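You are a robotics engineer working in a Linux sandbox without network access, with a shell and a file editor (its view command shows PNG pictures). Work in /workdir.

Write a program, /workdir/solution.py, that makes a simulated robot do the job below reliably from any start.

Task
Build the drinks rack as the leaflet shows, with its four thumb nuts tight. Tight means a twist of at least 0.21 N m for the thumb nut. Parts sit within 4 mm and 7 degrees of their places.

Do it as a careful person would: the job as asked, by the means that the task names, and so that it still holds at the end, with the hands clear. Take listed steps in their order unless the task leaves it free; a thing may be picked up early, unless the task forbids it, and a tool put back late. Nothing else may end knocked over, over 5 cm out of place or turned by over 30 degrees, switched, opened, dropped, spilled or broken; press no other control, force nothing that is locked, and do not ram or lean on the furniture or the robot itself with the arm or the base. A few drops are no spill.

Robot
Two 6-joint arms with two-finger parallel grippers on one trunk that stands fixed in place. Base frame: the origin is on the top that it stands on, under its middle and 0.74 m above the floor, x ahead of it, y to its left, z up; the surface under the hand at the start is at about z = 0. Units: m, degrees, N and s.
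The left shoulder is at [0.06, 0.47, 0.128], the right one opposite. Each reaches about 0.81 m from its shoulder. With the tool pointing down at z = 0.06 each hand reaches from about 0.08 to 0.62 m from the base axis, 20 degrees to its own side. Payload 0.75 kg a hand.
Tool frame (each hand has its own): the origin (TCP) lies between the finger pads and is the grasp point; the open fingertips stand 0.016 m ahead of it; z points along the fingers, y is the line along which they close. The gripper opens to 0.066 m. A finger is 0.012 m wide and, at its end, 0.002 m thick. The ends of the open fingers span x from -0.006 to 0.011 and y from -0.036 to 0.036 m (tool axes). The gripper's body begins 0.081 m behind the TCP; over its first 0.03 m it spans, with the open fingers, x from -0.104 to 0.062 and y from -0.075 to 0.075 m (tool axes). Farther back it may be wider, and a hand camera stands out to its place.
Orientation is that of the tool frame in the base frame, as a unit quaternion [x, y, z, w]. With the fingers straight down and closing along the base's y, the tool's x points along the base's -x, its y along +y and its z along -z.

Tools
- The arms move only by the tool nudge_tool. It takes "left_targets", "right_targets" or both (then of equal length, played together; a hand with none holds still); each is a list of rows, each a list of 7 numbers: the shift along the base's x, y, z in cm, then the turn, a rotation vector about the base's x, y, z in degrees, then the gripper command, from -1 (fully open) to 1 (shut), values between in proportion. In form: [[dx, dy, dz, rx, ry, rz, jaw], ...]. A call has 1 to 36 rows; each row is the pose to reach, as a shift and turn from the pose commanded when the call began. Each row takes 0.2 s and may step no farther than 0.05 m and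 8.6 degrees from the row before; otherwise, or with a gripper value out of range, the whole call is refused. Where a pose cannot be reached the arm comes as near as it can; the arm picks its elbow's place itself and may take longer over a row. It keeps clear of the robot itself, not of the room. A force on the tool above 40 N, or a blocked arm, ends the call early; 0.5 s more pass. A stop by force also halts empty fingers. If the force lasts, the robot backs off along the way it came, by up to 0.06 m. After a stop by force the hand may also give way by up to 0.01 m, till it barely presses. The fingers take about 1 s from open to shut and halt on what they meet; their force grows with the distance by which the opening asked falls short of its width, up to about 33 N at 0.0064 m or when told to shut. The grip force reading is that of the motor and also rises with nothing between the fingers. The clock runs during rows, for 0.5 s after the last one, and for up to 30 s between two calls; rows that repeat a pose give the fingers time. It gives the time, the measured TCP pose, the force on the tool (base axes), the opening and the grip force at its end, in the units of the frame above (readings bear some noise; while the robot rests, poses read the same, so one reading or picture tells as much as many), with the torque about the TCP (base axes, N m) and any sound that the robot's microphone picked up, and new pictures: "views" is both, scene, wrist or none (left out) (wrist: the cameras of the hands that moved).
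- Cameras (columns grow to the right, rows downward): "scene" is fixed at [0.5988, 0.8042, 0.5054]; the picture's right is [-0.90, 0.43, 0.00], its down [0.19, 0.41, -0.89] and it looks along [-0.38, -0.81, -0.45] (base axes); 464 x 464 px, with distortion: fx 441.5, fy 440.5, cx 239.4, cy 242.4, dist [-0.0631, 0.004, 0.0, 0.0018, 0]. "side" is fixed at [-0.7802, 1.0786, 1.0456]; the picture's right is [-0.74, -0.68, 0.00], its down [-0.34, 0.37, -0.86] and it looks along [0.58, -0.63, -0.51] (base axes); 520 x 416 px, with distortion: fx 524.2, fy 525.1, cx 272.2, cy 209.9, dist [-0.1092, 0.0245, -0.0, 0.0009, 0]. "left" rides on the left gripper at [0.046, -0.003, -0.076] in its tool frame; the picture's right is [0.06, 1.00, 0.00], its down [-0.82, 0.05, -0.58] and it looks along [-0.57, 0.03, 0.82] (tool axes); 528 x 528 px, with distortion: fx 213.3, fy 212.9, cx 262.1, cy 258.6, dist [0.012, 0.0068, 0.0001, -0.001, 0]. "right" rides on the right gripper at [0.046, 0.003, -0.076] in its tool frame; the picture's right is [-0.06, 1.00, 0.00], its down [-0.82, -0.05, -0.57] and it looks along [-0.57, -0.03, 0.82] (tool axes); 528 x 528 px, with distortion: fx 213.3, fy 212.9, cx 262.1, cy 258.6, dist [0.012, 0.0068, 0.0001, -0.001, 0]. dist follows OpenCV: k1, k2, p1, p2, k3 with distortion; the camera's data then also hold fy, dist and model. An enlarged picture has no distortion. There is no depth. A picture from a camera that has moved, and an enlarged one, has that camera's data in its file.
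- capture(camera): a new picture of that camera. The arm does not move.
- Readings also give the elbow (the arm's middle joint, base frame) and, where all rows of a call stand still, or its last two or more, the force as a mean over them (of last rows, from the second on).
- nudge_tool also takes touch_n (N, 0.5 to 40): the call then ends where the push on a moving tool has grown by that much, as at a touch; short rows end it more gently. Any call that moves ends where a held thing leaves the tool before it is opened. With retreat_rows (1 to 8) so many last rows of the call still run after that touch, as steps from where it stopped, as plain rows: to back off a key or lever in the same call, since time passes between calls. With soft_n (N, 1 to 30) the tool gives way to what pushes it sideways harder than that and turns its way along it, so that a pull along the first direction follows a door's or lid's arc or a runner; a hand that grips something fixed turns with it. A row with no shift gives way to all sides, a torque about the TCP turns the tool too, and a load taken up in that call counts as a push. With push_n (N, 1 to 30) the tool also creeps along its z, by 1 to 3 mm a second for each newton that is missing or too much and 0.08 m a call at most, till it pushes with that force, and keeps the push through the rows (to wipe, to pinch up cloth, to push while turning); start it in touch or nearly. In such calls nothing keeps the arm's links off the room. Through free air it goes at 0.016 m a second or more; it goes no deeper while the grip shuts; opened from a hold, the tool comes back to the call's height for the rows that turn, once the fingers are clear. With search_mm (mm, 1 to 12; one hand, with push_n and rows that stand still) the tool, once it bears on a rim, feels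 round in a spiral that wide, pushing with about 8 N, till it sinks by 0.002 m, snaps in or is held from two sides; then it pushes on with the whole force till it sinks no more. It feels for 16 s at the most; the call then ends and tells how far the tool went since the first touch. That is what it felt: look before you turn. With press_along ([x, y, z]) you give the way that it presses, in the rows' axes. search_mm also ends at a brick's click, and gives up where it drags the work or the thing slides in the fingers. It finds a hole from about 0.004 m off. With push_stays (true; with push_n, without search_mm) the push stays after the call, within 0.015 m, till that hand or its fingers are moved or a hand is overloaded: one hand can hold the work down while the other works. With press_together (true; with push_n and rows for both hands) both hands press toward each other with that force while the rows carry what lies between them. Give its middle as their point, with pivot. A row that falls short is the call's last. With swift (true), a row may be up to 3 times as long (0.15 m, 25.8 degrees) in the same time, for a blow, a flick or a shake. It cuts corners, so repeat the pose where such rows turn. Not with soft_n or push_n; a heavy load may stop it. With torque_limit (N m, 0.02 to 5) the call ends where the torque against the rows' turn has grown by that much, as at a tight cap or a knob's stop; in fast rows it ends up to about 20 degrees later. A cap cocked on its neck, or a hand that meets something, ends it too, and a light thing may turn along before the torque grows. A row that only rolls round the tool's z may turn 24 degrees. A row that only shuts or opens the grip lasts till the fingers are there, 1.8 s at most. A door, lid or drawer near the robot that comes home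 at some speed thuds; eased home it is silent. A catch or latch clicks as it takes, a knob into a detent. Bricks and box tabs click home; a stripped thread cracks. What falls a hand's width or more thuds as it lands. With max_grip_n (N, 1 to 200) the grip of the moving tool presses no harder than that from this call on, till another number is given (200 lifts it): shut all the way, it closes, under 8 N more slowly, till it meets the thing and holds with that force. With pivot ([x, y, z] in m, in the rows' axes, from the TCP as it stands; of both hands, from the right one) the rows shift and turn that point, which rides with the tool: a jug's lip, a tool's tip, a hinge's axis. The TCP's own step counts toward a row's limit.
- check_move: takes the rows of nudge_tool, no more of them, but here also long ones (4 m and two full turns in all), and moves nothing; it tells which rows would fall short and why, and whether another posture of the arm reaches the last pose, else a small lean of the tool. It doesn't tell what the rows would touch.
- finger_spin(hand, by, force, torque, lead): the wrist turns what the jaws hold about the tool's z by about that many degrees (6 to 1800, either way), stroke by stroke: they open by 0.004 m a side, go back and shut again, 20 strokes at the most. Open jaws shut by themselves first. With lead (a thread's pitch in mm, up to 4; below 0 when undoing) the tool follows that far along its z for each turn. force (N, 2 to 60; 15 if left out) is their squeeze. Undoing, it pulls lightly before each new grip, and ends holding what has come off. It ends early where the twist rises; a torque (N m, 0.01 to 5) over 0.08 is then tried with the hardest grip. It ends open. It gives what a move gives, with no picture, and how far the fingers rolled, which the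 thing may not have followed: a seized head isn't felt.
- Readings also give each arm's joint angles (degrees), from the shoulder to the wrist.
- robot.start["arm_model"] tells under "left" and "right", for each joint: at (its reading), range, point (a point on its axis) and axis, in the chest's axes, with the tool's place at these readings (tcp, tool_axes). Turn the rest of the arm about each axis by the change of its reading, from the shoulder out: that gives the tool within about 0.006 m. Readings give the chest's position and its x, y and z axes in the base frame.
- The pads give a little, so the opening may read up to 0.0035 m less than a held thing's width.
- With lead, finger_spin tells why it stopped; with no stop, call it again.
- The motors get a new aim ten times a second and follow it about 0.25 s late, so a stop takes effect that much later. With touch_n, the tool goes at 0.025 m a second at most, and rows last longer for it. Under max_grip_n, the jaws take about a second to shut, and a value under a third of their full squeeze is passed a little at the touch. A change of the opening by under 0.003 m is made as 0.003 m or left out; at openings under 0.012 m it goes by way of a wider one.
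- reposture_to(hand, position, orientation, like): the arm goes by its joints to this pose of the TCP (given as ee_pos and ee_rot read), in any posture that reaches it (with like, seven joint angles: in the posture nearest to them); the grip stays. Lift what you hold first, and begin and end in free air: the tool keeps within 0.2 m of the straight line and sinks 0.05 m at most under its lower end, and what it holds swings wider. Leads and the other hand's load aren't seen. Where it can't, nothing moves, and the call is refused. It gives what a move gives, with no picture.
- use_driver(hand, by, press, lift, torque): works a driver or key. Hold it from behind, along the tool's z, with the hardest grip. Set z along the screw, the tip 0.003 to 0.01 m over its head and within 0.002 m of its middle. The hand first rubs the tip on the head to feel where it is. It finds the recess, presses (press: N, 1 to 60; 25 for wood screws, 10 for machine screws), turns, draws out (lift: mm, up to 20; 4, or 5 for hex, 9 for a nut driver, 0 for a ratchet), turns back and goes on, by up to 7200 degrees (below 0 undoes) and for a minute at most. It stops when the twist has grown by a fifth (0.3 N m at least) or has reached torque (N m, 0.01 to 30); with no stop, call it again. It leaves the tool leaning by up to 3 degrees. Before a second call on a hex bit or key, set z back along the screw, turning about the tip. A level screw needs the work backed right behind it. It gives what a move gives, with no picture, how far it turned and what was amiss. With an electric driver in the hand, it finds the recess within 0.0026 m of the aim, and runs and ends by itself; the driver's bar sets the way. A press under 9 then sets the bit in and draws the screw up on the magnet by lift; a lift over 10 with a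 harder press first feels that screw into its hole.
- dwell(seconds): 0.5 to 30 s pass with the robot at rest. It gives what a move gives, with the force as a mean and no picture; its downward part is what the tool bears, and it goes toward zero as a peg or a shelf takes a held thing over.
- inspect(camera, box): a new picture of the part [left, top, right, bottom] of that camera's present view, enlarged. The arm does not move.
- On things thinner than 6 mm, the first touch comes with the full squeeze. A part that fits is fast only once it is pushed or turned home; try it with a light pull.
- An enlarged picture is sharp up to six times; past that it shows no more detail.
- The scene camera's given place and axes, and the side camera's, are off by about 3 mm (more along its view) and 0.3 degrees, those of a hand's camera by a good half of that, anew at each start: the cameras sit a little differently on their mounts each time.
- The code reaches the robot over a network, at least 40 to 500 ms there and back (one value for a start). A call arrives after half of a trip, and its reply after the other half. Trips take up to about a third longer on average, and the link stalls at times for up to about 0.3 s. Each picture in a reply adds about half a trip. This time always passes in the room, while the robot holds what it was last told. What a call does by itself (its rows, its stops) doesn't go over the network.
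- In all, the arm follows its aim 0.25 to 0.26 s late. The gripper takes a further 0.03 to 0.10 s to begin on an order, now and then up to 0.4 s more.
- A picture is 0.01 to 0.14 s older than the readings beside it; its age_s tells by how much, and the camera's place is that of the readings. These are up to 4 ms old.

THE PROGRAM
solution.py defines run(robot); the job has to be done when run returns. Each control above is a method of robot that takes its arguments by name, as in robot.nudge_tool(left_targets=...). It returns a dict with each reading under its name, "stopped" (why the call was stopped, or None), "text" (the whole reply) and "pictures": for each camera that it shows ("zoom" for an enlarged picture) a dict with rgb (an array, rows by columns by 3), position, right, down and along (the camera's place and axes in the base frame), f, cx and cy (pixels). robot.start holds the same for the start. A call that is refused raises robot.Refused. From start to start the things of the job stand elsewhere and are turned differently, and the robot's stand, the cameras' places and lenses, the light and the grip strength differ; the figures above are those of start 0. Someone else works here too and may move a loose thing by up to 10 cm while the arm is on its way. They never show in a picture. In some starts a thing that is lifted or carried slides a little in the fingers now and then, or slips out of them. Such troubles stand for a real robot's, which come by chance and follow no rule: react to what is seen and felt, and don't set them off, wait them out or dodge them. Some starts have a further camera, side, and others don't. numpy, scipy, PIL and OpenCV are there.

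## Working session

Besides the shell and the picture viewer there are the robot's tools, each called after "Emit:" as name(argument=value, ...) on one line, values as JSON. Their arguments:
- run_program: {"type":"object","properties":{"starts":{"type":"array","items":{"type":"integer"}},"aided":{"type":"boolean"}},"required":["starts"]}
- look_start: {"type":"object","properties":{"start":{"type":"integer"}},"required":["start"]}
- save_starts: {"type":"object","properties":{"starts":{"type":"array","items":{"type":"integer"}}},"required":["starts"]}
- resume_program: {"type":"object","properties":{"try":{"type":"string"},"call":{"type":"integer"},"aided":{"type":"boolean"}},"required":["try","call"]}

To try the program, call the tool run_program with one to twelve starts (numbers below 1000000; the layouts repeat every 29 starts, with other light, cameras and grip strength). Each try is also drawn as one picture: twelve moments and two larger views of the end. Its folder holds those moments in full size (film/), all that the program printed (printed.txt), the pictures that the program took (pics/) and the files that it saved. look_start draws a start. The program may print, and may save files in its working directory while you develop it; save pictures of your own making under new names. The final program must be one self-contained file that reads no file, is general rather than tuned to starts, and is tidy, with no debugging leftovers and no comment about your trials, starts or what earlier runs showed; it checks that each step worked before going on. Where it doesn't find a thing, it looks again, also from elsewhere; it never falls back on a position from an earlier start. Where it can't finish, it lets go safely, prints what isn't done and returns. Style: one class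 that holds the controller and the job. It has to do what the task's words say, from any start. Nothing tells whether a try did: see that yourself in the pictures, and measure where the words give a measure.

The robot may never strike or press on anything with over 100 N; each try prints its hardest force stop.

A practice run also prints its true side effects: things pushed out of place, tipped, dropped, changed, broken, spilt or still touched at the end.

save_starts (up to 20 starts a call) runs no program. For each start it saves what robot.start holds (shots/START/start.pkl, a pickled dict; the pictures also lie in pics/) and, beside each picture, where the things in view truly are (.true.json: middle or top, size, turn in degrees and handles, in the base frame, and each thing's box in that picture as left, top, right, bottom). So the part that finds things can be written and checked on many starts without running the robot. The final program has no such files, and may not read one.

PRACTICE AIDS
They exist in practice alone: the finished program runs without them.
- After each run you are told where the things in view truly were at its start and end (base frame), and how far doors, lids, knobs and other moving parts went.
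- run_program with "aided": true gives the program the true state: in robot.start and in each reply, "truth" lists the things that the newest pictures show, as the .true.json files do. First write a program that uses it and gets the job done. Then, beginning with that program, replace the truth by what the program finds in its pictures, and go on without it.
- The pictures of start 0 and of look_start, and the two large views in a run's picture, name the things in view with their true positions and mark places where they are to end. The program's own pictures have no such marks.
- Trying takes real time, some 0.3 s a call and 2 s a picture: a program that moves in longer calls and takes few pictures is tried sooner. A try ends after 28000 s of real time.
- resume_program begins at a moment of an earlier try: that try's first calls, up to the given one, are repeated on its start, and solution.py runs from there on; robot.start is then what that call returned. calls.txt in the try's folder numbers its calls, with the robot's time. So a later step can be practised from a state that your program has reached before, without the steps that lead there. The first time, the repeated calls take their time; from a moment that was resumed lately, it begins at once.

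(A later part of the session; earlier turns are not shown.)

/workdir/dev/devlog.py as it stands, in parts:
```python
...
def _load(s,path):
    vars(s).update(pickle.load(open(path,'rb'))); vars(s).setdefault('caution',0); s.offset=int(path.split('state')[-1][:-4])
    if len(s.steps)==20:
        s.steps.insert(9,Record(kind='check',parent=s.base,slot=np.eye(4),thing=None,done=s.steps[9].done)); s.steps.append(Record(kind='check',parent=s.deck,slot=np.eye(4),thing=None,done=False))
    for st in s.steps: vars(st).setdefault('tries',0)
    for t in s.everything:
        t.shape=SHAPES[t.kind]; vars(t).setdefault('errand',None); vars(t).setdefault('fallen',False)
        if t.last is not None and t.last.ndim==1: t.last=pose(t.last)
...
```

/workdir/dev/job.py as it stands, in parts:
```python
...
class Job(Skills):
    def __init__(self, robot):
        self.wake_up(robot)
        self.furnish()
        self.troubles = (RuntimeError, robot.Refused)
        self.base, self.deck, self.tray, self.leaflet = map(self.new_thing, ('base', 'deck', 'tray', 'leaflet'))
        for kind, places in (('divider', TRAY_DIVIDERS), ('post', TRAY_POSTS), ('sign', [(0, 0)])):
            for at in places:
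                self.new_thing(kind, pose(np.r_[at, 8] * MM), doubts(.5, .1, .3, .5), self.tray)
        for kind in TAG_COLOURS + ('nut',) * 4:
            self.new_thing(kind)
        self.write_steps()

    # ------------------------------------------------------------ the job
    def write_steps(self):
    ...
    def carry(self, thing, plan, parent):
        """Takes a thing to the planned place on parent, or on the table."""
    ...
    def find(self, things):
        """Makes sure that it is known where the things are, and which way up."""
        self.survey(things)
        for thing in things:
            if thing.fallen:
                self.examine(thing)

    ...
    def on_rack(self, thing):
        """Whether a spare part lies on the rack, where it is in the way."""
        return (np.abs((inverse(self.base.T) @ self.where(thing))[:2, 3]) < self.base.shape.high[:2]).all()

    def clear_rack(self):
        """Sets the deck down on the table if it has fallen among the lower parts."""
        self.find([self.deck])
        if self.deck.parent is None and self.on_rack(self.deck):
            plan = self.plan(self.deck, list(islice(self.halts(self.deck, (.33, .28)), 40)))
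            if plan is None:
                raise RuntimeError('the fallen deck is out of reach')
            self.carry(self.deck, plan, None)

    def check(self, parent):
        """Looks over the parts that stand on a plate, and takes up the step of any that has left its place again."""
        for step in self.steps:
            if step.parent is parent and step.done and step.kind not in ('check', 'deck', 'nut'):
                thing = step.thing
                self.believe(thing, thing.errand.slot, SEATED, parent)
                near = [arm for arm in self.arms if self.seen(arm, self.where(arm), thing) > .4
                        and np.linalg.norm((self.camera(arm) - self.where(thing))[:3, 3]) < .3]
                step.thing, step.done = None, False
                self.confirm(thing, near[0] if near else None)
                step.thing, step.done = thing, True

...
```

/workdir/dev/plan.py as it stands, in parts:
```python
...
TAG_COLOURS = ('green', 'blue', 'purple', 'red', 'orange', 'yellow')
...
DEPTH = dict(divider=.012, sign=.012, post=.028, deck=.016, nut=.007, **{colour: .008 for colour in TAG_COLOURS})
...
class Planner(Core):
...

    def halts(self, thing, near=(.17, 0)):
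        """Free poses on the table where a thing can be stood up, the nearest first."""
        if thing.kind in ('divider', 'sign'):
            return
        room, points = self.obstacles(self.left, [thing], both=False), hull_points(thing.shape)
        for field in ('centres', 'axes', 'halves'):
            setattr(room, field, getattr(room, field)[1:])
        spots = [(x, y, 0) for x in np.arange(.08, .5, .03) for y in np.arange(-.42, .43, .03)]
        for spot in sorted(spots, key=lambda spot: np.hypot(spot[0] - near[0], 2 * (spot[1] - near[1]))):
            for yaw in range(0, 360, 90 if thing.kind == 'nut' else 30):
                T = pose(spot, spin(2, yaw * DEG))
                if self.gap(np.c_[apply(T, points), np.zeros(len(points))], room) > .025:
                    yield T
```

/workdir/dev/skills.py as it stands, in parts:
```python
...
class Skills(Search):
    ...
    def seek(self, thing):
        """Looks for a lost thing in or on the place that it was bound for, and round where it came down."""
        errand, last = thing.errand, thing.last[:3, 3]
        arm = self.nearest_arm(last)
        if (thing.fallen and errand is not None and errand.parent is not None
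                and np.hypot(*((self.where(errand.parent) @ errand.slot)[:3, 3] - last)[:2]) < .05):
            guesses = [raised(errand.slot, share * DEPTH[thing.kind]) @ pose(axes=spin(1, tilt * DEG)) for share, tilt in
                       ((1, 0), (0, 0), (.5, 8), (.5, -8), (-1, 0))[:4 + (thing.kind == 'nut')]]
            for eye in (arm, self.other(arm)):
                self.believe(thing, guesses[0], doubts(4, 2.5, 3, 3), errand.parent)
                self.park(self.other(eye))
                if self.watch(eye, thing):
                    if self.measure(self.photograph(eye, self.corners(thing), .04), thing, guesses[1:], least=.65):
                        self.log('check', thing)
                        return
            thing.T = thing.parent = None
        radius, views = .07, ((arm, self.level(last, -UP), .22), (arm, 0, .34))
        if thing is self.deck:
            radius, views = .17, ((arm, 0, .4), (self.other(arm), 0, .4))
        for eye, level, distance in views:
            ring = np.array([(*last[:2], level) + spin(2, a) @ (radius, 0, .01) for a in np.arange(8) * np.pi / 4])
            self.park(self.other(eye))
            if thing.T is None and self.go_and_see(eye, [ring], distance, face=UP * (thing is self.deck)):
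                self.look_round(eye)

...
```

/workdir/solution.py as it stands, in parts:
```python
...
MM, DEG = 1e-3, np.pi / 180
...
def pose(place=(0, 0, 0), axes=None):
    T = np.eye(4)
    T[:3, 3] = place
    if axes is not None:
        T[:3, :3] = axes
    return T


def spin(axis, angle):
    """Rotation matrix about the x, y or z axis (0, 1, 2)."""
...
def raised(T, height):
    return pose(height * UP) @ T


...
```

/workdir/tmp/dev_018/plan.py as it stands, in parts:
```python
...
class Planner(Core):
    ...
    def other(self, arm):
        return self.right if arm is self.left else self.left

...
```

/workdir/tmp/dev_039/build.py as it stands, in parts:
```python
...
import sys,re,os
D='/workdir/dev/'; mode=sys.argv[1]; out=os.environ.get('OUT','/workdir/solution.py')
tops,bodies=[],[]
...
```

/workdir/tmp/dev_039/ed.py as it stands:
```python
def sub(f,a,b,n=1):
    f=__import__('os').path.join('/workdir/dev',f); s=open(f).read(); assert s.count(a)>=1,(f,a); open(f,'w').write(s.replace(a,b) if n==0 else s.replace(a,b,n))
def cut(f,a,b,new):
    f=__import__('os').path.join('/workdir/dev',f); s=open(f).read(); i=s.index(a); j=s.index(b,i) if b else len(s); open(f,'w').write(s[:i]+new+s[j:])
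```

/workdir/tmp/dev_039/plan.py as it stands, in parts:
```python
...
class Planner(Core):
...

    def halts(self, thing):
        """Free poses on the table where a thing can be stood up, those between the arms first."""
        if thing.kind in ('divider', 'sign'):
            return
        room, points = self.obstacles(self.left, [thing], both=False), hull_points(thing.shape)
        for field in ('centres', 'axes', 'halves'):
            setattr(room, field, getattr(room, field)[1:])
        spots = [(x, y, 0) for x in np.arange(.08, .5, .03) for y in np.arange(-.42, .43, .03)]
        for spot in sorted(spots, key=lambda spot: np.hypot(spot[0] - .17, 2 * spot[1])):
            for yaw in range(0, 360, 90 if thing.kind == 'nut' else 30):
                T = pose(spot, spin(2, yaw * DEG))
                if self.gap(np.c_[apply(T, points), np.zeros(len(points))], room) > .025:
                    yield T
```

Emit:
resume_program(try="034_start16", call=384, aided=true)

```text
start 16: the program ran to its end; ended at 1228 s after 259 calls; force stops 0; side effects: none; picture: runs/042_start16/film.png
truly, at the start (base frame, m): upper deck middle [0.369, 0.243, 0.015], turned 2.0 degrees; rack post middle [0.495, -0.303, 0.091], turned -90.0 degrees; bay divider middle [0.295, -0.312, 0.033], turned -90.0 degrees; rack post middle [0.495, -0.361, 0.091], turned -90.0 degrees; bay divider middle [0.295, -0.364, 0.033], turned -90.0 degrees; rack post middle [0.495, -0.419, 0.091], turned -90.0 degrees; bay divider middle [0.295, -0.416, 0.033], turned -90.0 degrees; rack post middle [0.495, -0.477, 0.091], turned -90.0 degrees; bay divider middle [0.295, -0.468, 0.033], turned -90.0 degrees; red bay tag middle [0.476, 0.065, 0.015], turned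 -175.0 degrees; orange bay tag middle [0.132, 0.155, 0.015], turned 176.0 degrees; yellow bay tag middle [0.476, -0.09, 0.015], turned -25.0 degrees; green bay tag middle [0.254, 0.401, 0.015], turned 76.0 degrees; blue bay tag middle [0.142, -0.091, 0.015], turned -96.0 degrees; purple bay tag middle [0.17, -0.348, 0.015], turned 49.0 degrees; drinks sign middle [0.405, -0.39, 0.038], turned -90.0 degrees
truly, at the end (base frame, m): upper deck middle [0.081, 0.269, 0.015], turned -180.0 degrees; rack post middle [0.304, -0.21, 0.101], turned 0.0 degrees; bay divider middle [0.295, -0.312, 0.033], turned -90.0 degrees; rack post middle [0.416, -0.21, 0.101], turned -90.0 degrees; bay divider middle [0.295, -0.364, 0.033], turned -90.0 degrees; rack post middle [0.416, 0.08, 0.101], turned -90.0 degrees; bay divider middle [0.362, -0.106, 0.043], turned -90.0 degrees; rack post middle [0.304, 0.08, 0.101], turned 0.0 degrees; bay divider middle [0.362, -0.022, 0.043], turned -90.0 degrees; red bay tag middle [0.113, -0.002, 0.015], turned 90.0 degrees; orange bay tag middle [0.132, 0.155, 0.015], turned 176.0 degrees; yellow bay tag middle [0.174, 0.0, 0.015], turned 91.0 degrees; green bay tag middle [0.298, 0.022, 0.033], turned 90.0 degrees; blue bay tag middle [0.298, -0.065, 0.033], turned -90.0 degrees; purple bay tag middle [0.297, -0.151, 0.033], turned 90.0 degrees; drinks sign middle [0.405, -0.39, 0.038], turned -90.0 degrees
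```

```bash
cd /workdir; grep -E "DROP|TROUBLE|RESULT|tumbled|PLAN|placed|END ON|GONE|FOUND|Traceback|Error|REPLY|short|ASTRAY" runs/042_start16/out.txt | cut -c1-170
```

```text
 585.0 #3   placed [ 0.26 -0.32  0.07  0.    0.62  0.2 ]
 585.0 #4   placed [-0.36 -0.14 -0.18  0.28  0.99 -0.1 ]
 585.0 #5   placed [ 1.   -1.06  0.25  2.06  3.24 -2.08]
 585.0 #6   placed [-0.51 -0.13 -0.26 -0.07 -0.08 -0.17]
 600.1 #9   placed [-0.38  0.03 -0.3  -1.33 -0.15 -0.1 ]
 610.6 #12   placed [ 0.74 -0.59 -1.09  0.18  0.18  0.35]
 610.6 #13   placed [ 0.37  0.41 -0.02  0.01  0.36  0.25]
 618.9 #16   placed [ 0.67  0.29 -1.1  -0.2   0.22 -0.05]
 622.5 #18   placed [-0.01  0.21 -0.25  0.04 -0.12 -0.33]
 622.5 #18 RESULT True
 653.5 #36 DROPPING deck (0, 0.05, 0.044)
 655.4 #37 TROUBLE the deck slipped out of the fingers
 671.4 #46   tumbled 1.2738757571647759 [344.55 -62.23 115.57] [-0.08 -0.55  0.83]
 677.4 #47 PLAN deck right right tilt 50 0.012 5.4 True [346.06 -50.88  94.69] [ 80. 270.   0.]
 713.6 #65   short [-1.14 -0.18  0.04 -0.05  0.13  0.13]
 731.9 #71   placed [ 0.17  0.08  0.52 -0.08 -0.04  0.04]
 740.2 #73   placed [ 0.03 -0.45  0.11 -0.05  0.48  0.12]
 740.2 #74   placed [-0.37 -0.27 -0.08  0.22  0.77 -0.06]
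 770.1 #81 TROUBLE the purple does not sit in its place
 836.0 #99 FOUND purple [ 295.94 -136.     22.81] 0.93
 849.3 #102 TROUBLE the purple is not where it seemed to be
 886.2 #114 FOUND purple [ 301.52 -134.47   20.15] 0.93
 892.5 #116 TROUBLE the purple is not where it seemed to be
 925.4 #125 FOUND purple [ 291.18 -137.39   24.97] 0.97
 934.9 #127 TROUBLE the purple is not where it seemed to be
 983.0 #145 FOUND purple [ 294.88 -136.84   21.81] 0.93
 996.1 #148 TROUBLE the purple is not where it seemed to be
1025.7 #157 FOUND purple [ 294.56 -132.13   21.29] 0.87
1033.0 #159 PLAN purple right right tilt -40 0.012 7.7 True [ 296.83 -130.36   23.38] [140. -60.   0.]
1059.1 #176   short [-0.5   0.03  1.01 -3.52  1.84 -0.3 ]
1071.6 #181   placed [-0.2  -0.78 -0.26  1.7  -3.5   1.12]
1071.6 #181 PLAN purple right right tilt -10 0.012 0.2 False [139.55 -59.36  -0.23] [ 294.51 -149.76   18.  ]
1099.3 #203   short [ 0.55 -0.38  0.85 -0.27 -0.03 -0.1 ]
1124.3 #211 TROUBLE the purple does not sit in its place
1138.9 #214 PLAN purple right right tilt -20 0.012 0.9 False [ 295.34 -154.89   22.23] [ 294.94 -151.46   18.  ]
1164.2 #235   short [ 0.56 -2.48  1.92 -8.55  0.05 -0.12]
1175.4 #240   placed [ 0.03 -0.33  0.03  0.11  0.31  0.03]
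1175.4 #241   placed [ 2.28  1.86  1.34 -2.17  4.49  3.69]
1189.9 #244   placed [ 0.   -0.41  0.06  0.    0.5   0.08]
1189.9 #245   placed [-0.46 -0.16 -0.21  0.38  0.97 -0.48]
1189.9 #246   placed [ 1.1  -1.24  0.31  2.27  3.62 -2.24]
1189.9 #247   placed [-0.52 -0.08 -0.28 -0.11 -0.08 -0.22]
1205.0 #250   placed [-0.3   2.65 -1.78 -2.43 -0.17  0.33]
1215.4 #253   placed [ 0.84 -0.53 -1.2   0.16  0.22  0.35]
1215.4 #254   placed [ 0.21 -0.06  0.11  0.05  0.29  0.16]
1223.6 #257   placed [ 0.73  0.32 -1.21 -0.21  0.26 -0.01]
1227.5 #259   placed [-0.02  0.1  -0.25  0.05 -0.15 -0.39]
1227.5 #259 TROUBLE the deck is out of reach
1227.5 #259 TROUBLE the deck is out of reach
1227.5 #259 TROUBLE the deck is out of reach
1227.5 #259 TROUBLE the deck is out of reach
1227.5 #259 TROUBLE the deck is out of reach
1227.5 #259 TROUBLE the deck is out of reach
1227.5 #259 TROUBLE the deck is out of reach
1227.5 #259 TROUBLE the deck is out of reach
1227.5 #259 RESULT False
```

```bash
cd /workdir/dev; cat > /tmp/e.py <<'E'
import sys; sys.path.insert(0,'/workdir/dev')
from ed import *
J='/workdir/dev/job.py'; P='/workdir/dev/plan.py'; K='/workdir/dev/skills.py'
cut(J,"    def clear_rack(self):","    def check(self, parent):",'''    def clear_rack(self):
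        """Takes the deck, if it has fallen among the lower parts, by way of the posts back to where it lay."""
        deck = self.deck
        self.find([deck])
        if deck.parent is None and self.on_rack(deck):
            seats = self.goals(next(step for step in self.steps if step.kind == 'deck'))
            for goals, parent in ((seats, self.base), ([self.deck_home], None)):
                plan = self.plan(deck, goals)
                if plan is not None:
                    self.carry(deck, plan, None if plan.halt else parent)
        elif self.deck_home is None:
            self.deck_home = deck.T

''')
sub(J,"        self.write_steps()\n","        self.deck_home = None\n        self.write_steps()\n")
sub(P,'''    def halts(self, thing, near=(.17, 0)):
        """Free poses on the table where a thing can be stood up, the nearest first."""''','''    def halts(self, thing):
        """Free poses on the table where a thing can be stood up, those between the arms first."""''')
sub(P,"np.hypot(spot[0] - near[0], 2 * (spot[1] - near[1]))","np.hypot(spot[0] - .17, 2 * spot[1])")
cut(K,"            guesses = [raised(errand.slot, share","            for eye in (arm, self.other(arm)):",'''            axis, angle = (0, 13) if thing.kind in TAG_COLOURS else (0, 4) if thing.kind == 'sign' else (1, 8)
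            more = [(-1, 0)] if thing.kind == 'nut' else [(1, 2), (1, -2)] * (thing.kind in TAG_COLOURS)
            guesses = [raised(errand.slot, share * DEPTH[thing.kind]) @ pose(axes=spin(axis, tilt * angle * DEG))
                       for share, tilt in [(1, 0), (0, 0), (.5, 1), (.5, -1), *more]]
''')
sub('/workdir/dev/devlog.py',"vars(s).setdefault('caution',0);","vars(s).setdefault('caution',0); vars(s).setdefault('deck_home',None);")
E
python3 /tmp/e.py; cd ..; python3 dev/build.py debug /tmp/tail.py; python3 -c "import ast;ast.parse(open('/workdir/solution.py').read())" && echo ok
```

```text
ok
```

Emit:
resume_program(try="034_start16", call=384, aided=true)

```text
start 16: the program ran to its end; ended at 2400 s after 964 calls; force stops 0; side effects: none; picture: runs/043_start16/film.png
truly, at the start (base frame, m): upper deck middle [0.369, 0.243, 0.015], turned 2.0 degrees; rack post middle [0.495, -0.303, 0.091], turned -90.0 degrees; bay divider middle [0.295, -0.312, 0.033], turned -90.0 degrees; rack post middle [0.495, -0.361, 0.091], turned -90.0 degrees; bay divider middle [0.295, -0.364, 0.033], turned -90.0 degrees; rack post middle [0.495, -0.419, 0.091], turned -90.0 degrees; bay divider middle [0.295, -0.416, 0.033], turned -90.0 degrees; rack post middle [0.495, -0.477, 0.091], turned -90.0 degrees; bay divider middle [0.295, -0.468, 0.033], turned -90.0 degrees; red bay tag middle [0.476, 0.065, 0.015], turned -175.0 degrees; orange bay tag middle [0.132, 0.155, 0.015], turned 176.0 degrees; yellow bay tag middle [0.476, -0.09, 0.015], turned -25.0 degrees; green bay tag middle [0.254, 0.401, 0.015], turned 76.0 degrees; blue bay tag middle [0.142, -0.091, 0.015], turned -96.0 degrees; purple bay tag middle [0.17,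 -0.348, 0.015], turned 49.0 degrees; drinks sign middle [0.405, -0.39, 0.038], turned -90.0 degrees
truly, at the end (base frame, m): upper deck middle [0.36, -0.066, 0.169], turned -90.0 degrees; rack post middle [0.304, -0.21, 0.101], turned 0.0 degrees; bay divider middle [0.295, -0.312, 0.033], turned -90.0 degrees; rack post middle [0.416, -0.21, 0.101], turned -90.0 degrees; bay divider middle [0.295, -0.364, 0.033], turned -90.0 degrees; rack post middle [0.416, 0.08, 0.101], turned -90.0 degrees; bay divider middle [0.363, -0.106, 0.043], turned -90.0 degrees; rack post middle [0.304, 0.08, 0.101], turned 0.0 degrees; bay divider middle [0.362, -0.022, 0.043], turned -90.0 degrees; red bay tag middle [0.113, -0.002, 0.015], turned 90.0 degrees; orange bay tag middle [0.132, 0.155, 0.015], turned 176.0 degrees; yellow bay tag middle [0.174, 0.0, 0.015], turned 91.0 degrees; green bay tag middle [0.298, 0.022, 0.033], turned 90.0 degrees; blue bay tag middle [0.298, -0.065, 0.033], turned -90.0 degrees; purple bay tag middle [0.298, -0.15, 0.033], turned 90.0 degrees; drinks sign middle [0.405, -0.39, 0.038], turned -90.0 degrees
```

```bash
cd /workdir; grep -E "DROP|TROUBLE|RESULT|tumbled|PLAN|END ON|GONE|FOUND|Traceback|Error|REPLY|ASTRAY|EXAM|collar" runs/043_start16/out.txt | grep -v "torque" | cut -c1-150 | head -70
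```

```text
 622.6 #18 RESULT True
 650.0 #32 DROPPING deck (0, 0.05, 0.044)
 651.9 #33 TROUBLE the deck slipped out of the fingers
 668.0 #42   tumbled 1.4318512874439606 [366.15 -62.88 112.73] [ 0.05 -0.55  0.83]
 674.3 #43 PLAN deck right right tilt 10 0.012 0.4 False [365.64 -49.13  94.06] [355.79 -65.9  152.98]
 727.6 #85 PLAN deck left left tilt 30 0.012 2.3 True [356.9  -65.38 153.93] [366.3  241.83   0.04]
 804.0 #117 TROUBLE the purple does not sit in its place
 818.1 #120 PLAN purple right right tilt -30 0.012 1.8 False [ 293.58 -135.72   24.43] [ 291.49 -147.49   17.99]
 906.1 #208 TROUBLE the purple does not go in
 980.4 #266 TROUBLE in recovery the purple does not sit in its place
 994.4 #269 PLAN purple right right tilt -30 0.012 3.2 False [ 293.66 -144.39   21.85] [ 292.13 -149.34   17.99]
1071.3 #345 TROUBLE the purple does not go in
1091.8 #360 PLAN purple right right tilt -20 0.012 0.8 False [ 294.59 -145.05   22.05] [ 292.33 -151.58   17.99]
1173.2 #408 PLAN deck left left tilt 30 0.012 2.3 False [366.28 241.65   0.2 ] [355.99 -65.42 152.99]
1198.4 #425 END ON True
1233.4 #444 RESULT True
1264.7 #458 DROPPING nut (0.004, 0.0, 0.035)
1266.6 #459   REPLY left None ['heard: thud']
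1266.6 #459 TROUBLE the nut slipped out of the fingers
1340.8 #496 FOUND nut [320.3  562.07  14.22] 0.0
1346.3 #498 TROUBLE the nut is not where it seemed to be
1397.1 #526 FOUND nut [320.68 561.99  14.22] 0.0
1402.6 #528   collar [np.float64(1.8000000000000007), np.float64(32.50000000000001)]
1402.6 #528 EXAMINED nut [321.44 560.74  14.21] [-0.99 -0.16 -0.01]
1402.6 #528 PLAN nut left left tilt 0 0.028 1.4 False [162.22  68.08  -0.04] [413.16  78.23 178.06]
1453.1 #562 ASTRAY deck
1465.4 #566 ASTRAY deck
1465.4 #567 TROUBLE the nut does not sit in its place
1529.1 #588 FOUND nut [407.9   83.15 186.54] 0.45
1534.6 #590   collar [np.float64(15.699999999999998), np.float64(66.8)]
1534.6 #590 EXAMINED nut [412.71  79.95 180.69] [-0.   -0.87  0.49]
1534.6 #590 PLAN nut left right tilt -35 0.028 17.6 True [412.71  79.95 180.69] [140.  60.   0.]
1541.3 #592 TROUBLE the nut is not where it was
1707.6 #667 TROUBLE not found: nut
1878.4 #736 TROUBLE not found: nut
2052.5 #814 TROUBLE not found: nut
2230.3 #891 TROUBLE not found: nut
2399.8 #964 TROUBLE not found: nut
2399.8 #964 RESULT False
```

```bash
cd /workdir; awk '$1>=810 && $1<=910' runs/043_start16/out.txt | grep -v "lined up" | cut -c1-140 | head -70
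```

```text
 818.1 #120   pic150 right purple score 0.20 n 113 surprise 1.8 [ 6.35 -2.89  0.56  1.11 -2.04 -0.97] REJECT
 818.1 #120   pic150 right purple score 0.23 n 128 surprise 3.0 [ 8.09  2.84 -4.96 -1.39 -0.83  4.87] REJECT
 818.1 #120   pic150 right purple score 0.18 n 119 surprise 1.4 [ 2.3   1.02 -2.7  -2.93 -0.98 -1.28] REJECT
 818.1 #120   pic150 right purple score 0.98 n 121 surprise 4.9 [14.06  1.33 -0.85 -4.27 -1.41  9.23] 
 818.1 #120   pic150 right purple score 0.19 n 150 surprise 1.8 [ 3.04 -0.13 -2.64 -1.54 -2.58  3.72] REJECT
 818.1 #120   pic150 right purple score 0.32 n 159 surprise 2.8 [ 3.71 -4.13 -5.89 -3.55 -3.2  -3.85] REJECT
 818.1 #120   TRUTH purple est-true [-5.77 -1.25  0.31] yaw -2.1 tilt 22.3 22
 818.1 #120 PLAN purple right right tilt -30 0.012 1.8 False [ 293.58 -135.72   24.43] [ 291.49 -147.49   17.99]
 823.3 #122   pic151 right base score 0.60 n 758 surprise 1.9 [-0.24 -2.21 -1.42 -0.01  0.39 -0.73] 
 823.3 #122   pic151 right purple score 0.67 n 186 surprise 2.6 [-1.81  1.56 -0.05  0.01  0.02 -0.66] 
 823.3 #122   TRUTH purple est-true [-4.59 -0.58  1.52] yaw -1.5 tilt 22.2 22
 831.5 #128   gripped 0.011 22.4 [-1.41  1.3   0.48 -0.14  0.27 -0.01]
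 833.9 #131   pic152 right purple score 0.68 n 107 surprise 1.0 [ 0.16  1.37 -1.07 -4.24 -0.05  0.35] 
 833.9 #131   pic152 right purple score 0.68 n 108 surprise 2.2 [ 0.1   4.43 -7.21 -3.79 -0.12  0.33] 
 833.9 #131   pic152 right purple score 0.74 n 106 surprise 3.8 [  0.05   7.58 -13.43  -3.76  -0.16   0.31] 
 833.9 #131   pic152 right purple score 0.75 n 106 surprise 5.4 [ -0.    10.69 -19.63  -3.56  -0.21   0.33] 
 833.9 #131   pic152 right purple score 0.37 n 70 surprise 3.3 [ 1.11  4.8  -4.24  0.46 -0.79  0.1 ] REJECT
 833.9 #131   TRUTH purple est-true [-4.06  0.65  1.69] yaw -2.5 tilt 26.0 22
 833.9 #131   in hand [ 0.93  0.11 -0.48  0.18 -3.91  0.35]
 837.3 #133   pic153 right base score 0.80 n 504 surprise 1.6 [-0.97  0.35 -0.48 -0.15 -0.13 -0.04] 
 837.3 #134   pic154 right purple score 0.85 n 107 surprise 0.4 [ 0.06  0.3  -0.63 -1.07  0.09  0.  ] 
 837.3 #134   TRUTH purple est-true [-4.72  1.03  1.83] yaw -0.0 tilt 1.1 4
 837.3 #134   in hand [ 1.12  0.16 -1.09  0.16 -4.98  0.31]
 842.4 #138   entered [ 0.91  0.54  9.2   0.13 -0.85 -0.36] [-2.8, 0.2, 15.4]
 844.3 #139   entered [ 0.42  1.28  8.82  0.84 -0.36 -0.85] [-3.9, -5.6, 20.7]
 844.3 #140   pic155 right base score 0.83 n 466 surprise 1.0 [-0.25  0.18 -0.38 -0.06 -0.04 -0.02] 
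 844.3 #141   pic156 right purple score 0.87 n 107 surprise 0.3 [ 0.06  0.13 -0.19 -0.48  0.03  0.  ] 
 844.3 #141   TRUTH purple est-true [-4.81  1.65  2.07] yaw -0.1 tilt 1.3 5
 844.3 #141   in hand [ 1.14  0.19 -1.29  0.16 -5.46  0.3 ]
 844.3 #141   short [ 0.96  2.14  9.08  1.26 -0.45 -0.82]
 846.4 #143   pic157 right base score 0.84 n 500 surprise 1.1 [-0.12  0.39 -0.13 -0.16 -0.04 -0.01] 
 846.4 #144   pic158 right purple score 0.88 n 107 surprise 0.2 [ 0.04 -0.05  0.09  0.04 -0.01 -0.  ] 
 846.4 #144   TRUTH purple est-true [-4.87  0.98  1.8 ] yaw -0.2 tilt 0.4 5
 846.4 #144   in hand [ 1.12  0.21 -1.2   0.17 -5.42  0.3 ]
 858.7 #156   entered [ 0.07  0.27 10.48  0.22 -0.56 -0.24] [-3.5, -1.0, 16.5]
 860.5 #157   entered [-0.37  0.74 10.35  0.54 -0.12 -0.71] [-6.1, -8.6, 22.8]
 860.5 #158   pic159 right base score 0.81 n 439 surprise 0.9 [-0.27  0.13 -0.19 -0.09 -0.03 -0.01] 
 860.5 #159   pic160 right purple score 0.85 n 103 surprise 0.3 [ 0.05 -0.08  0.09  0.35 -0.03 -0.04] 
 860.5 #159   TRUTH purple est-true [-4.4   1.27  1.25] yaw -0.0 tilt 0.3 5
 860.5 #159   in hand [ 1.1   0.23 -1.1   0.19 -5.07  0.29]
 860.5 #159   short [ 0.34  1.1  10.26  0.15 -0.23 -0.71]
 862.7 #161   pic161 right base score 0.83 n 660 surprise 0.6 [-0.45  0.18 -0.22 -0.04 -0.03  0.04] 
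 862.7 #162   pic162 right base score 0.84 n 492 surprise 1.0 [ 0.11  0.12 -0.2  -0.08  0.   -0.03] 
 862.7 #163   pic163 right purple score 0.83 n 108 surprise 0.1 [ 0.02 -0.02  0.    0.08 -0.02 -0.02] 
 862.7 #163   TRUTH purple est-true [-4.16  1.46  2.06] yaw -0.2 tilt 0.9 4
 862.7 #163   in hand [ 1.1   0.24 -1.1   0.21 -4.98  0.28]
 872.1 #171   entered [ 0.08 -0.23  9.29 -0.13 -0.34 -0.19] [-3.4, -1.3, 13.7]
 874.0 #172   entered [-0.51  0.56  8.43  0.82 -0.08 -0.55] [-2.8, -5.1, 20.2]
 874.0 #173   pic164 right base score 0.85 n 464 surprise 0.7 [ 0.02  0.25 -0.19 -0.06 -0.02 -0.01] 
 874.0 #174   pic165 right purple score 0.81 n 105 surprise 0.5 [ 0.03  0.41 -0.42 -1.96  0.11  0.12] 
 874.0 #174   TRUTH purple est-true [-4.24  1.22  1.88] yaw 0.1 tilt 2.8 4
 874.0 #174   in hand [ 1.16  0.25 -1.56  0.17 -6.95  0.32]
 874.0 #174   short [ 0.28  2.21  8.9   2.78 -0.18 -0.6 ]
 876.1 #176   pic166 right base score 0.89 n 477 surprise 1.1 [-0.13  0.27 -0.24 -0.15 -0.03  0.01] 
 876.1 #177   pic167 right purple score 0.83 n 107 surprise 0.7 [ 0.   -0.5   0.23  3.12 -0.17 -0.16] 
 876.1 #177   TRUTH purple est-true [-4.14  0.76  1.57] yaw -0.4 tilt 3.0 7
 876.1 #177   in hand [ 1.16  0.26 -1.25  0.21 -3.82  0.27]
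 888.6 #189   entered [-1.01  0.47  9.76 -0.2  -0.33 -0.21] [-3.8, -0.2, 13.2]
 890.6 #190   entered [-1.47  1.48  9.01  0.94  0.06 -0.69] [-2.7, -2.6, 17.0]
 890.6 #191   pic168 right base score 0.83 n 464 surprise 0.8 [-0.19  0.31 -0.13 -0.09 -0.06 -0.02] 
 890.6 #192   pic169 right purple score 0.87 n 172 surprise 1.1 [ 0.11  0.62 -0.23 -4.36  0.61  0.19] 
 890.6 #192   TRUTH purple est-true [-4.92  1.62  2.09] yaw -0.1 tilt 5.3 3
 890.6 #192   in hand [ 1.1   0.31 -1.5  -0.14 -8.2   0.12]
 890.6 #192   short [-0.77  3.85  9.16  5.26  0.22 -0.74]
 892.9 #194   pic170 right base score 0.86 n 651 surprise 0.9 [-0.3   0.25 -0.39 -0.06 -0.05  0.05] 
 892.9 #195   pic171 right base score 0.90 n 477 surprise 1.6 [ 0.17  0.25 -0.17 -0.12  0.   -0.02] 
 892.9 #196   pic172 right purple score 0.91 n 104 surprise 0.7 [ 0.02 -0.57  0.34  3.27 -0.18 -0.13] 
 892.9 #196   TRUTH purple est-true [-4.31  1.26  1.34] yaw -0.4 tilt 3.2 8
 892.9 #196   in hand [ 1.09  0.32 -1.07 -0.11 -4.92  0.1 ]
 902.1 #204   entered [ 0.57  0.23  9.07 -0.29 -0.77 -0.55] [-2.5, -1.9, 15.0]
```

```bash
cd /workdir; awk '$1>=1402 && $1<=1545' runs/043_start16/out.txt | grep -v -E "cover" | cut -c1-140 | head -90
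```

```text
1402.6 #528   pic289 left nut score 0.53 n 144 surprise 2.5 [-0.47 -0.46 -0.64 -0.08 -4.66  2.01] 
1402.6 #528   collar [np.float64(1.8000000000000007), np.float64(32.50000000000001)]
1402.6 #528 EXAMINED nut [321.44 560.74  14.21] [-0.99 -0.16 -0.01]
1402.6 #528 PLAN nut left left tilt 0 0.028 1.4 False [162.22  68.08  -0.04] [413.16  78.23 178.06]
1413.5 #531   pic290 left nut score 0.89 n 140 surprise 1.9 [ 0.12 -1.06  0.48 -0.19 -1.63  2.62] 
1415.7 #533   pic291 left nut score 0.73 n 146 surprise 1.4 [ 0.23 -0.17  0.64 -0.08  1.57 -2.02] 
1418.9 #536   lined up [ 1.27 -0.32  0.34 -0.31  0.21  0.05]
1422.6 #540   lined up [-0.62  0.04 -1.06 -0.02  0.02 -0.01]
1425.4 #542   gripped 0.0269 22.7 [ 1.45 -0.03 -0.66  0.14  0.06 -0.11]
1427.8 #545   pic292 left nut score 0.83 n 177 surprise 0.5 [ 0.02  0.56  0.44 -0.65 -0.04 -0.29] 
1427.8 #545   in hand [-0.01  0.06 -0.63  0.16 -0.81 -0.22]
1435.1 #547   pic293 left base score 0.90 n 286 surprise 2.0 [ 0.49 -1.39 -1.14  0.11  0.04  0.07] 
1435.1 #547   pic293 left deck score 0.92 n 311 surprise 0.6 [-0.04 -0.11 -0.12  0.02  0.08  0.03] 
1435.1 #548   pic294 left nut score 0.80 n 176 surprise 0.2 [ 0.01 -0.01 -0.01 -0.01 -0.01 -0.12] 
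1435.1 #548   pic294 left nut score 0.78 n 176 surprise 1.5 [ 0.01  3.32 -4.97 -0.03 -0.01 -0.12] 
1435.1 #548   in hand [-0.05  0.06 -0.63  0.23 -0.83 -0.3 ]
1439.3 #551   lined up [ 0.06  0.53 -0.68  0.36  0.26  0.28]
1440.6 #552   entered [ 0.11  0.25  4.78 -0.29 -0.23 -0.23] [5.7, -6.0, 5.7]
1442.3 #553   entered [-1.43 -0.99 -1.26  0.16  0.14 -0.34] [0.6, -0.3, 6.2]
1443.8 #554   seated [-0.02 -0.92 -1.75  0.07 -0.17 -0.24] [5.1, -6.7, 3.6]
1443.8 #555   pic295 left base score 0.96 n 213 surprise 1.4 [-0.66 -0.2  -0.39  0.   -0.04  0.02] 
1443.8 #555   pic295 left deck score 0.96 n 213 surprise 0.9 [-0.17 -0.09 -0.12 -0.02 -0.01  0.07] 
1443.8 #556   pic296 left nut score 0.66 n 191 surprise 3.1 [ -0.19  -0.94  -3.37 -11.41  -0.36  -0.44] 
1443.8 #556   pic296 left nut score 0.66 n 191 surprise 3.7 [ -0.2    2.43  -8.24 -11.4   -0.28  -0.39] 
1443.8 #556   in hand [  3.17  -0.11  -2.57   0.14 -12.25  -0.44]
1443.8 #556   short [-1.01 -2.74 -0.15  9.87 -5.88 -0.13]
1449.6 #560   pic297 left base score 0.36 n 211 surprise 1.6 [ 1.15 -0.25  0.   -0.01  0.11  0.01] REJECT
1449.6 #560   pic297 left deck score 0.36 n 211 surprise 1.6 [ 0.86 -0.29  0.07 -0.02  0.16  0.02] REJECT
1449.6 #560   pic297 left nut score 0.16 n 142 surprise 1.6 [ 1.86  0.13  0.33  0.5  -0.49 -0.11] REJECT
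1453.1 #562   pic298 left base score 0.30 n 213 surprise 1.2 [ 0.75 -0.44  0.07  0.04  0.12 -0.01] REJECT
1453.1 #562   pic298 left deck score 0.30 n 213 surprise 1.2 [ 0.49 -0.34  0.2   0.04  0.16  0.  ] REJECT
1453.1 #562 ASTRAY deck
1453.1 #563   pic299 left base score 0.83 n 353 surprise 0.3 [ 0.39 -0.34 -0.58 -0.    0.15 -0.16] 
1453.1 #563   pic298 left deck score 0.29 n 211 surprise 0.5 [ 0.12  0.08  0.09 -0.01  0.01 -0.04] REJECT
1453.1 #563   pic298 left nut score 0.14 n 146 surprise 1.1 [ 0.91 -0.14  0.2   0.46 -0.76 -0.92] REJECT
1465.4 #566   pic300 right base score 0.22 n 201 surprise 0.9 [-0.43 -0.19 -0.12  0.03 -0.15  0.05] REJECT
1465.4 #566   pic300 right deck score 0.27 n 201 surprise 1.0 [-0.35 -0.17  0.12  0.06 -0.17  0.08] REJECT
1465.4 #566 ASTRAY deck
1465.4 #567   pic301 right base score 0.56 n 141 surprise 1.1 [-0.41 -0.37  0.21  0.12 -0.13  0.03] 
1465.4 #567   pic301 right base score 0.53 n 141 surprise 2.7 [ 0.   -0.31 -0.24  0.35  6.26 -1.93] 
1465.4 #567   pic301 right base score 0.41 n 151 surprise 2.7 [-0.98  0.07 -0.48 -0.33 -6.37  1.99] REJECT
1465.4 #567   pic301 right base score 0.53 n 141 surprise 3.2 [ 4.58  5.62 20.59  0.06 -0.28  0.07] 
1465.4 #567   pic301 right base score 0.50 n 141 surprise 4.1 [ 4.63  5.65 20.44  0.34  6.3  -1.94] 
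1465.4 #567   pic301 right base score 0.53 n 140 surprise 4.3 [ 4.59  5.62 20.63 -0.25 -6.94  2.09] 
1465.4 #567   pic301 right base score 0.56 n 145 surprise 3.2 [ -5.32  -6.36 -20.31   0.14  -0.08   0.01] 
1465.4 #567   pic301 right base score 0.16 n 169 surprise 3.1 [ -1.39  -4.17 -14.9    0.2    5.19  -1.55] REJECT
1465.4 #567   pic301 right base score 0.21 n 188 surprise 3.5 [-12.77  -4.58 -16.53  -0.12  -3.98   1.19] REJECT
1465.4 #567   pic301 right base score 0.50 n 141 surprise 3.2 [-21.61   1.96   4.23   0.04  -0.39   0.05] REJECT
1465.4 #567   pic301 right base score 0.47 n 139 surprise 4.1 [-21.68   2.     4.14   0.34   6.26  -1.97] REJECT
1465.4 #567   pic301 right base score 0.25 n 108 surprise 1.3 [-0.48  0.08  0.2  -0.13 -3.12  0.96] REJECT
1465.4 #567   pic301 right base score 0.51 n 140 surprise 4.4 [-16.93   8.    24.71  -0.01  -0.42   0.08] 
1465.4 #567   pic301 right base score 0.34 n 140 surprise 3.2 [-7.68  6.   18.95  0.09  2.31 -0.72] REJECT
1465.4 #567   pic301 right base score 0.24 n 108 surprise 3.6 [ 7.98  5.5  19.08 -0.27 -4.68  1.48] REJECT
1465.4 #567   pic301 right base score 0.09 n 138 surprise 2.5 [ -6.26  -3.62 -12.45  -0.11  -3.44   1.03] REJECT
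1465.4 #567   pic301 right base score 0.15 n 153 surprise 1.5 [-2.97 -2.35 -7.81 -0.05 -2.    0.62] REJECT
1465.4 #567   pic301 right base score 0.07 n 275 surprise 0.7 [-3.57  0.94  2.51 -0.04 -0.6   0.18] REJECT
1465.4 #567   pic301 right base score 0.56 n 142 surprise 3.2 [21.03 -2.7  -4.08  0.13 -0.09  0.06] 
1465.4 #567   pic301 right base score 0.51 n 141 surprise 4.2 [21.11 -2.69 -4.25  0.41  6.5  -1.95] 
1465.4 #567   pic301 right base score 0.40 n 151 surprise 3.9 [18.66 -2.33 -3.16 -0.1  -5.86  1.88] REJECT
1465.4 #567   pic301 right base score 0.54 n 141 surprise 4.5 [26.01  3.28 16.36  0.09 -0.2   0.08] 
1465.4 #567   pic301 right base score 0.52 n 140 surprise 5.2 [26.19  3.29 16.13  0.36  6.33 -1.91] 
1465.4 #567   pic301 right base score 0.44 n 140 surprise 5.1 [25.82  3.55 15.75 -0.35 -6.6   2.09] REJECT
1465.4 #567   pic301 right base score 0.24 n 187 surprise 3.2 [ -3.4   -6.28 -21.29   0.06   0.33  -0.07] REJECT
1465.4 #567   pic301 right base score 0.11 n 368 surprise 0.3 [ 1.85 -0.48 -1.34 -0.   -0.01  0.01] REJECT
1465.4 #567   pic301 right base score 0.15 n 259 surprise 1.9 [ -2.71  -3.55 -12.34   0.05   1.08  -0.32] REJECT
1465.4 #567   pic300 right deck score 0.26 n 201 surprise 0.5 [-0.02  0.02  0.24  0.    0.03  0.02] REJECT
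1465.4 #567   pic300 right nut score 0.16 n 146 surprise 3.9 [-1.03 -3.78 -0.8   1.44  0.35  0.93] REJECT
1465.4 #567 TROUBLE the nut does not sit in its place
1486.2 #570   pic302 left nut score 0.25 n 119 surprise 2.2 [-4.21 -4.42 -0.26 -2.33  1.19  3.43] REJECT
1486.2 #570   pic302 left nut score 0.32 n 117 surprise 2.3 [-4.33 -0.96  0.93 -1.01  3.53  5.03] REJECT
1486.2 #570   pic302 left nut score 0.24 n 114 surprise 1.8 [-4.55 -2.13  1.84 -2.38  0.98  1.98] REJECT
1486.2 #570   pic302 left nut score 0.21 n 117 surprise 2.3 [-3.66 -4.33  0.44  0.48  1.25  4.55] REJECT
1486.2 #570   pic302 left nut score 0.28 n 116 surprise 1.7 [-4.03  2.41  3.35 -2.81 -2.28  0.26] REJECT
1496.1 #573   pic303 right nut score 0.35 n 124 surprise 4.2 [ -2.14 -11.55  -2.71   0.95   0.45   0.97] REJECT
1496.1 #573   pic303 right nut score 0.38 n 121 surprise 1.9 [-1.74 -5.29 -4.17 -0.11  0.2  -0.5 ] REJECT
1496.1 #573   pic303 right nut score 0.31 n 124 surprise 2.9 [-2.64 -6.87 -6.04  1.76  1.23  2.23] REJECT
1496.1 #573   pic303 right nut score 0.34 n 122 surprise 2.6 [-1.29 -6.83 -4.69 -3.47 -0.86 -1.76] REJECT
1496.1 #573   pic303 right nut score 0.39 n 120 surprise 1.6 [-1.29  0.59 -4.88 -2.98  0.44 -0.17] REJECT
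1505.9 #576   pic304 left base score 0.80 n 572 surprise 0.3 [-0.1   0.25  0.03 -0.03 -0.07  0.05] 
1505.9 #576   pic304 left tray score 0.85 n 47 surprise 0.6 [ 1.47 -0.02  0.34  0.    0.03  0.02] REJECT
1505.9 #577   pic305 left nut score 0.44 n 142 surprise 0.8 [ 0.81 -0.22 -0.69 -0.03  2.31 -1.52] REJECT
1505.9 #577   pic305 left nut score 0.42 n 139 surprise 1.0 [ 1.   -2.56 -0.21  1.56 -0.59 -0.49] REJECT
1505.9 #577   pic305 left nut score 0.39 n 139 surprise 0.7 [-0.11 -0.58 -1.03  0.06 -0.19  0.3 ] REJECT
1505.9 #577   pic305 left nut score 0.50 n 127 surprise 2.1 [ -2.1    1.12  -1.09 -14.05  -8.22 -16.08] REJECT
1505.9 #577   pic305 left nut score 0.35 n 141 surprise 1.8 [ 2.82  1.12  1.07  0.05  3.57 -2.13] REJECT
1505.9 #577   pic305 left nut score 0.41 n 149 surprise 1.6 [ 3.35 -0.94 -0.24  0.85 -0.29 -7.26] REJECT
1505.9 #577   pic305 left nut score 0.28 n 138 surprise 0.4 [-0.41 -0.19 -0.26 -0.09 -0.09  0.18] REJECT
1505.9 #577   pic305 left nut score 0.38 n 141 surprise 0.9 [-0.24 -1.98  0.03 -3.94  0.94 -0.21] REJECT
1505.9 #577   pic305 left nut score 0.39 n 114 surprise 1.9 [ 2.95  1.22  1.67  0.14 -7.64  5.16] REJECT
1505.9 #577   pic305 left nut score 0.45 n 119 surprise 1.2 [ 0.19 -1.   -1.07 -3.82 -7.36 -4.24] REJECT
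```

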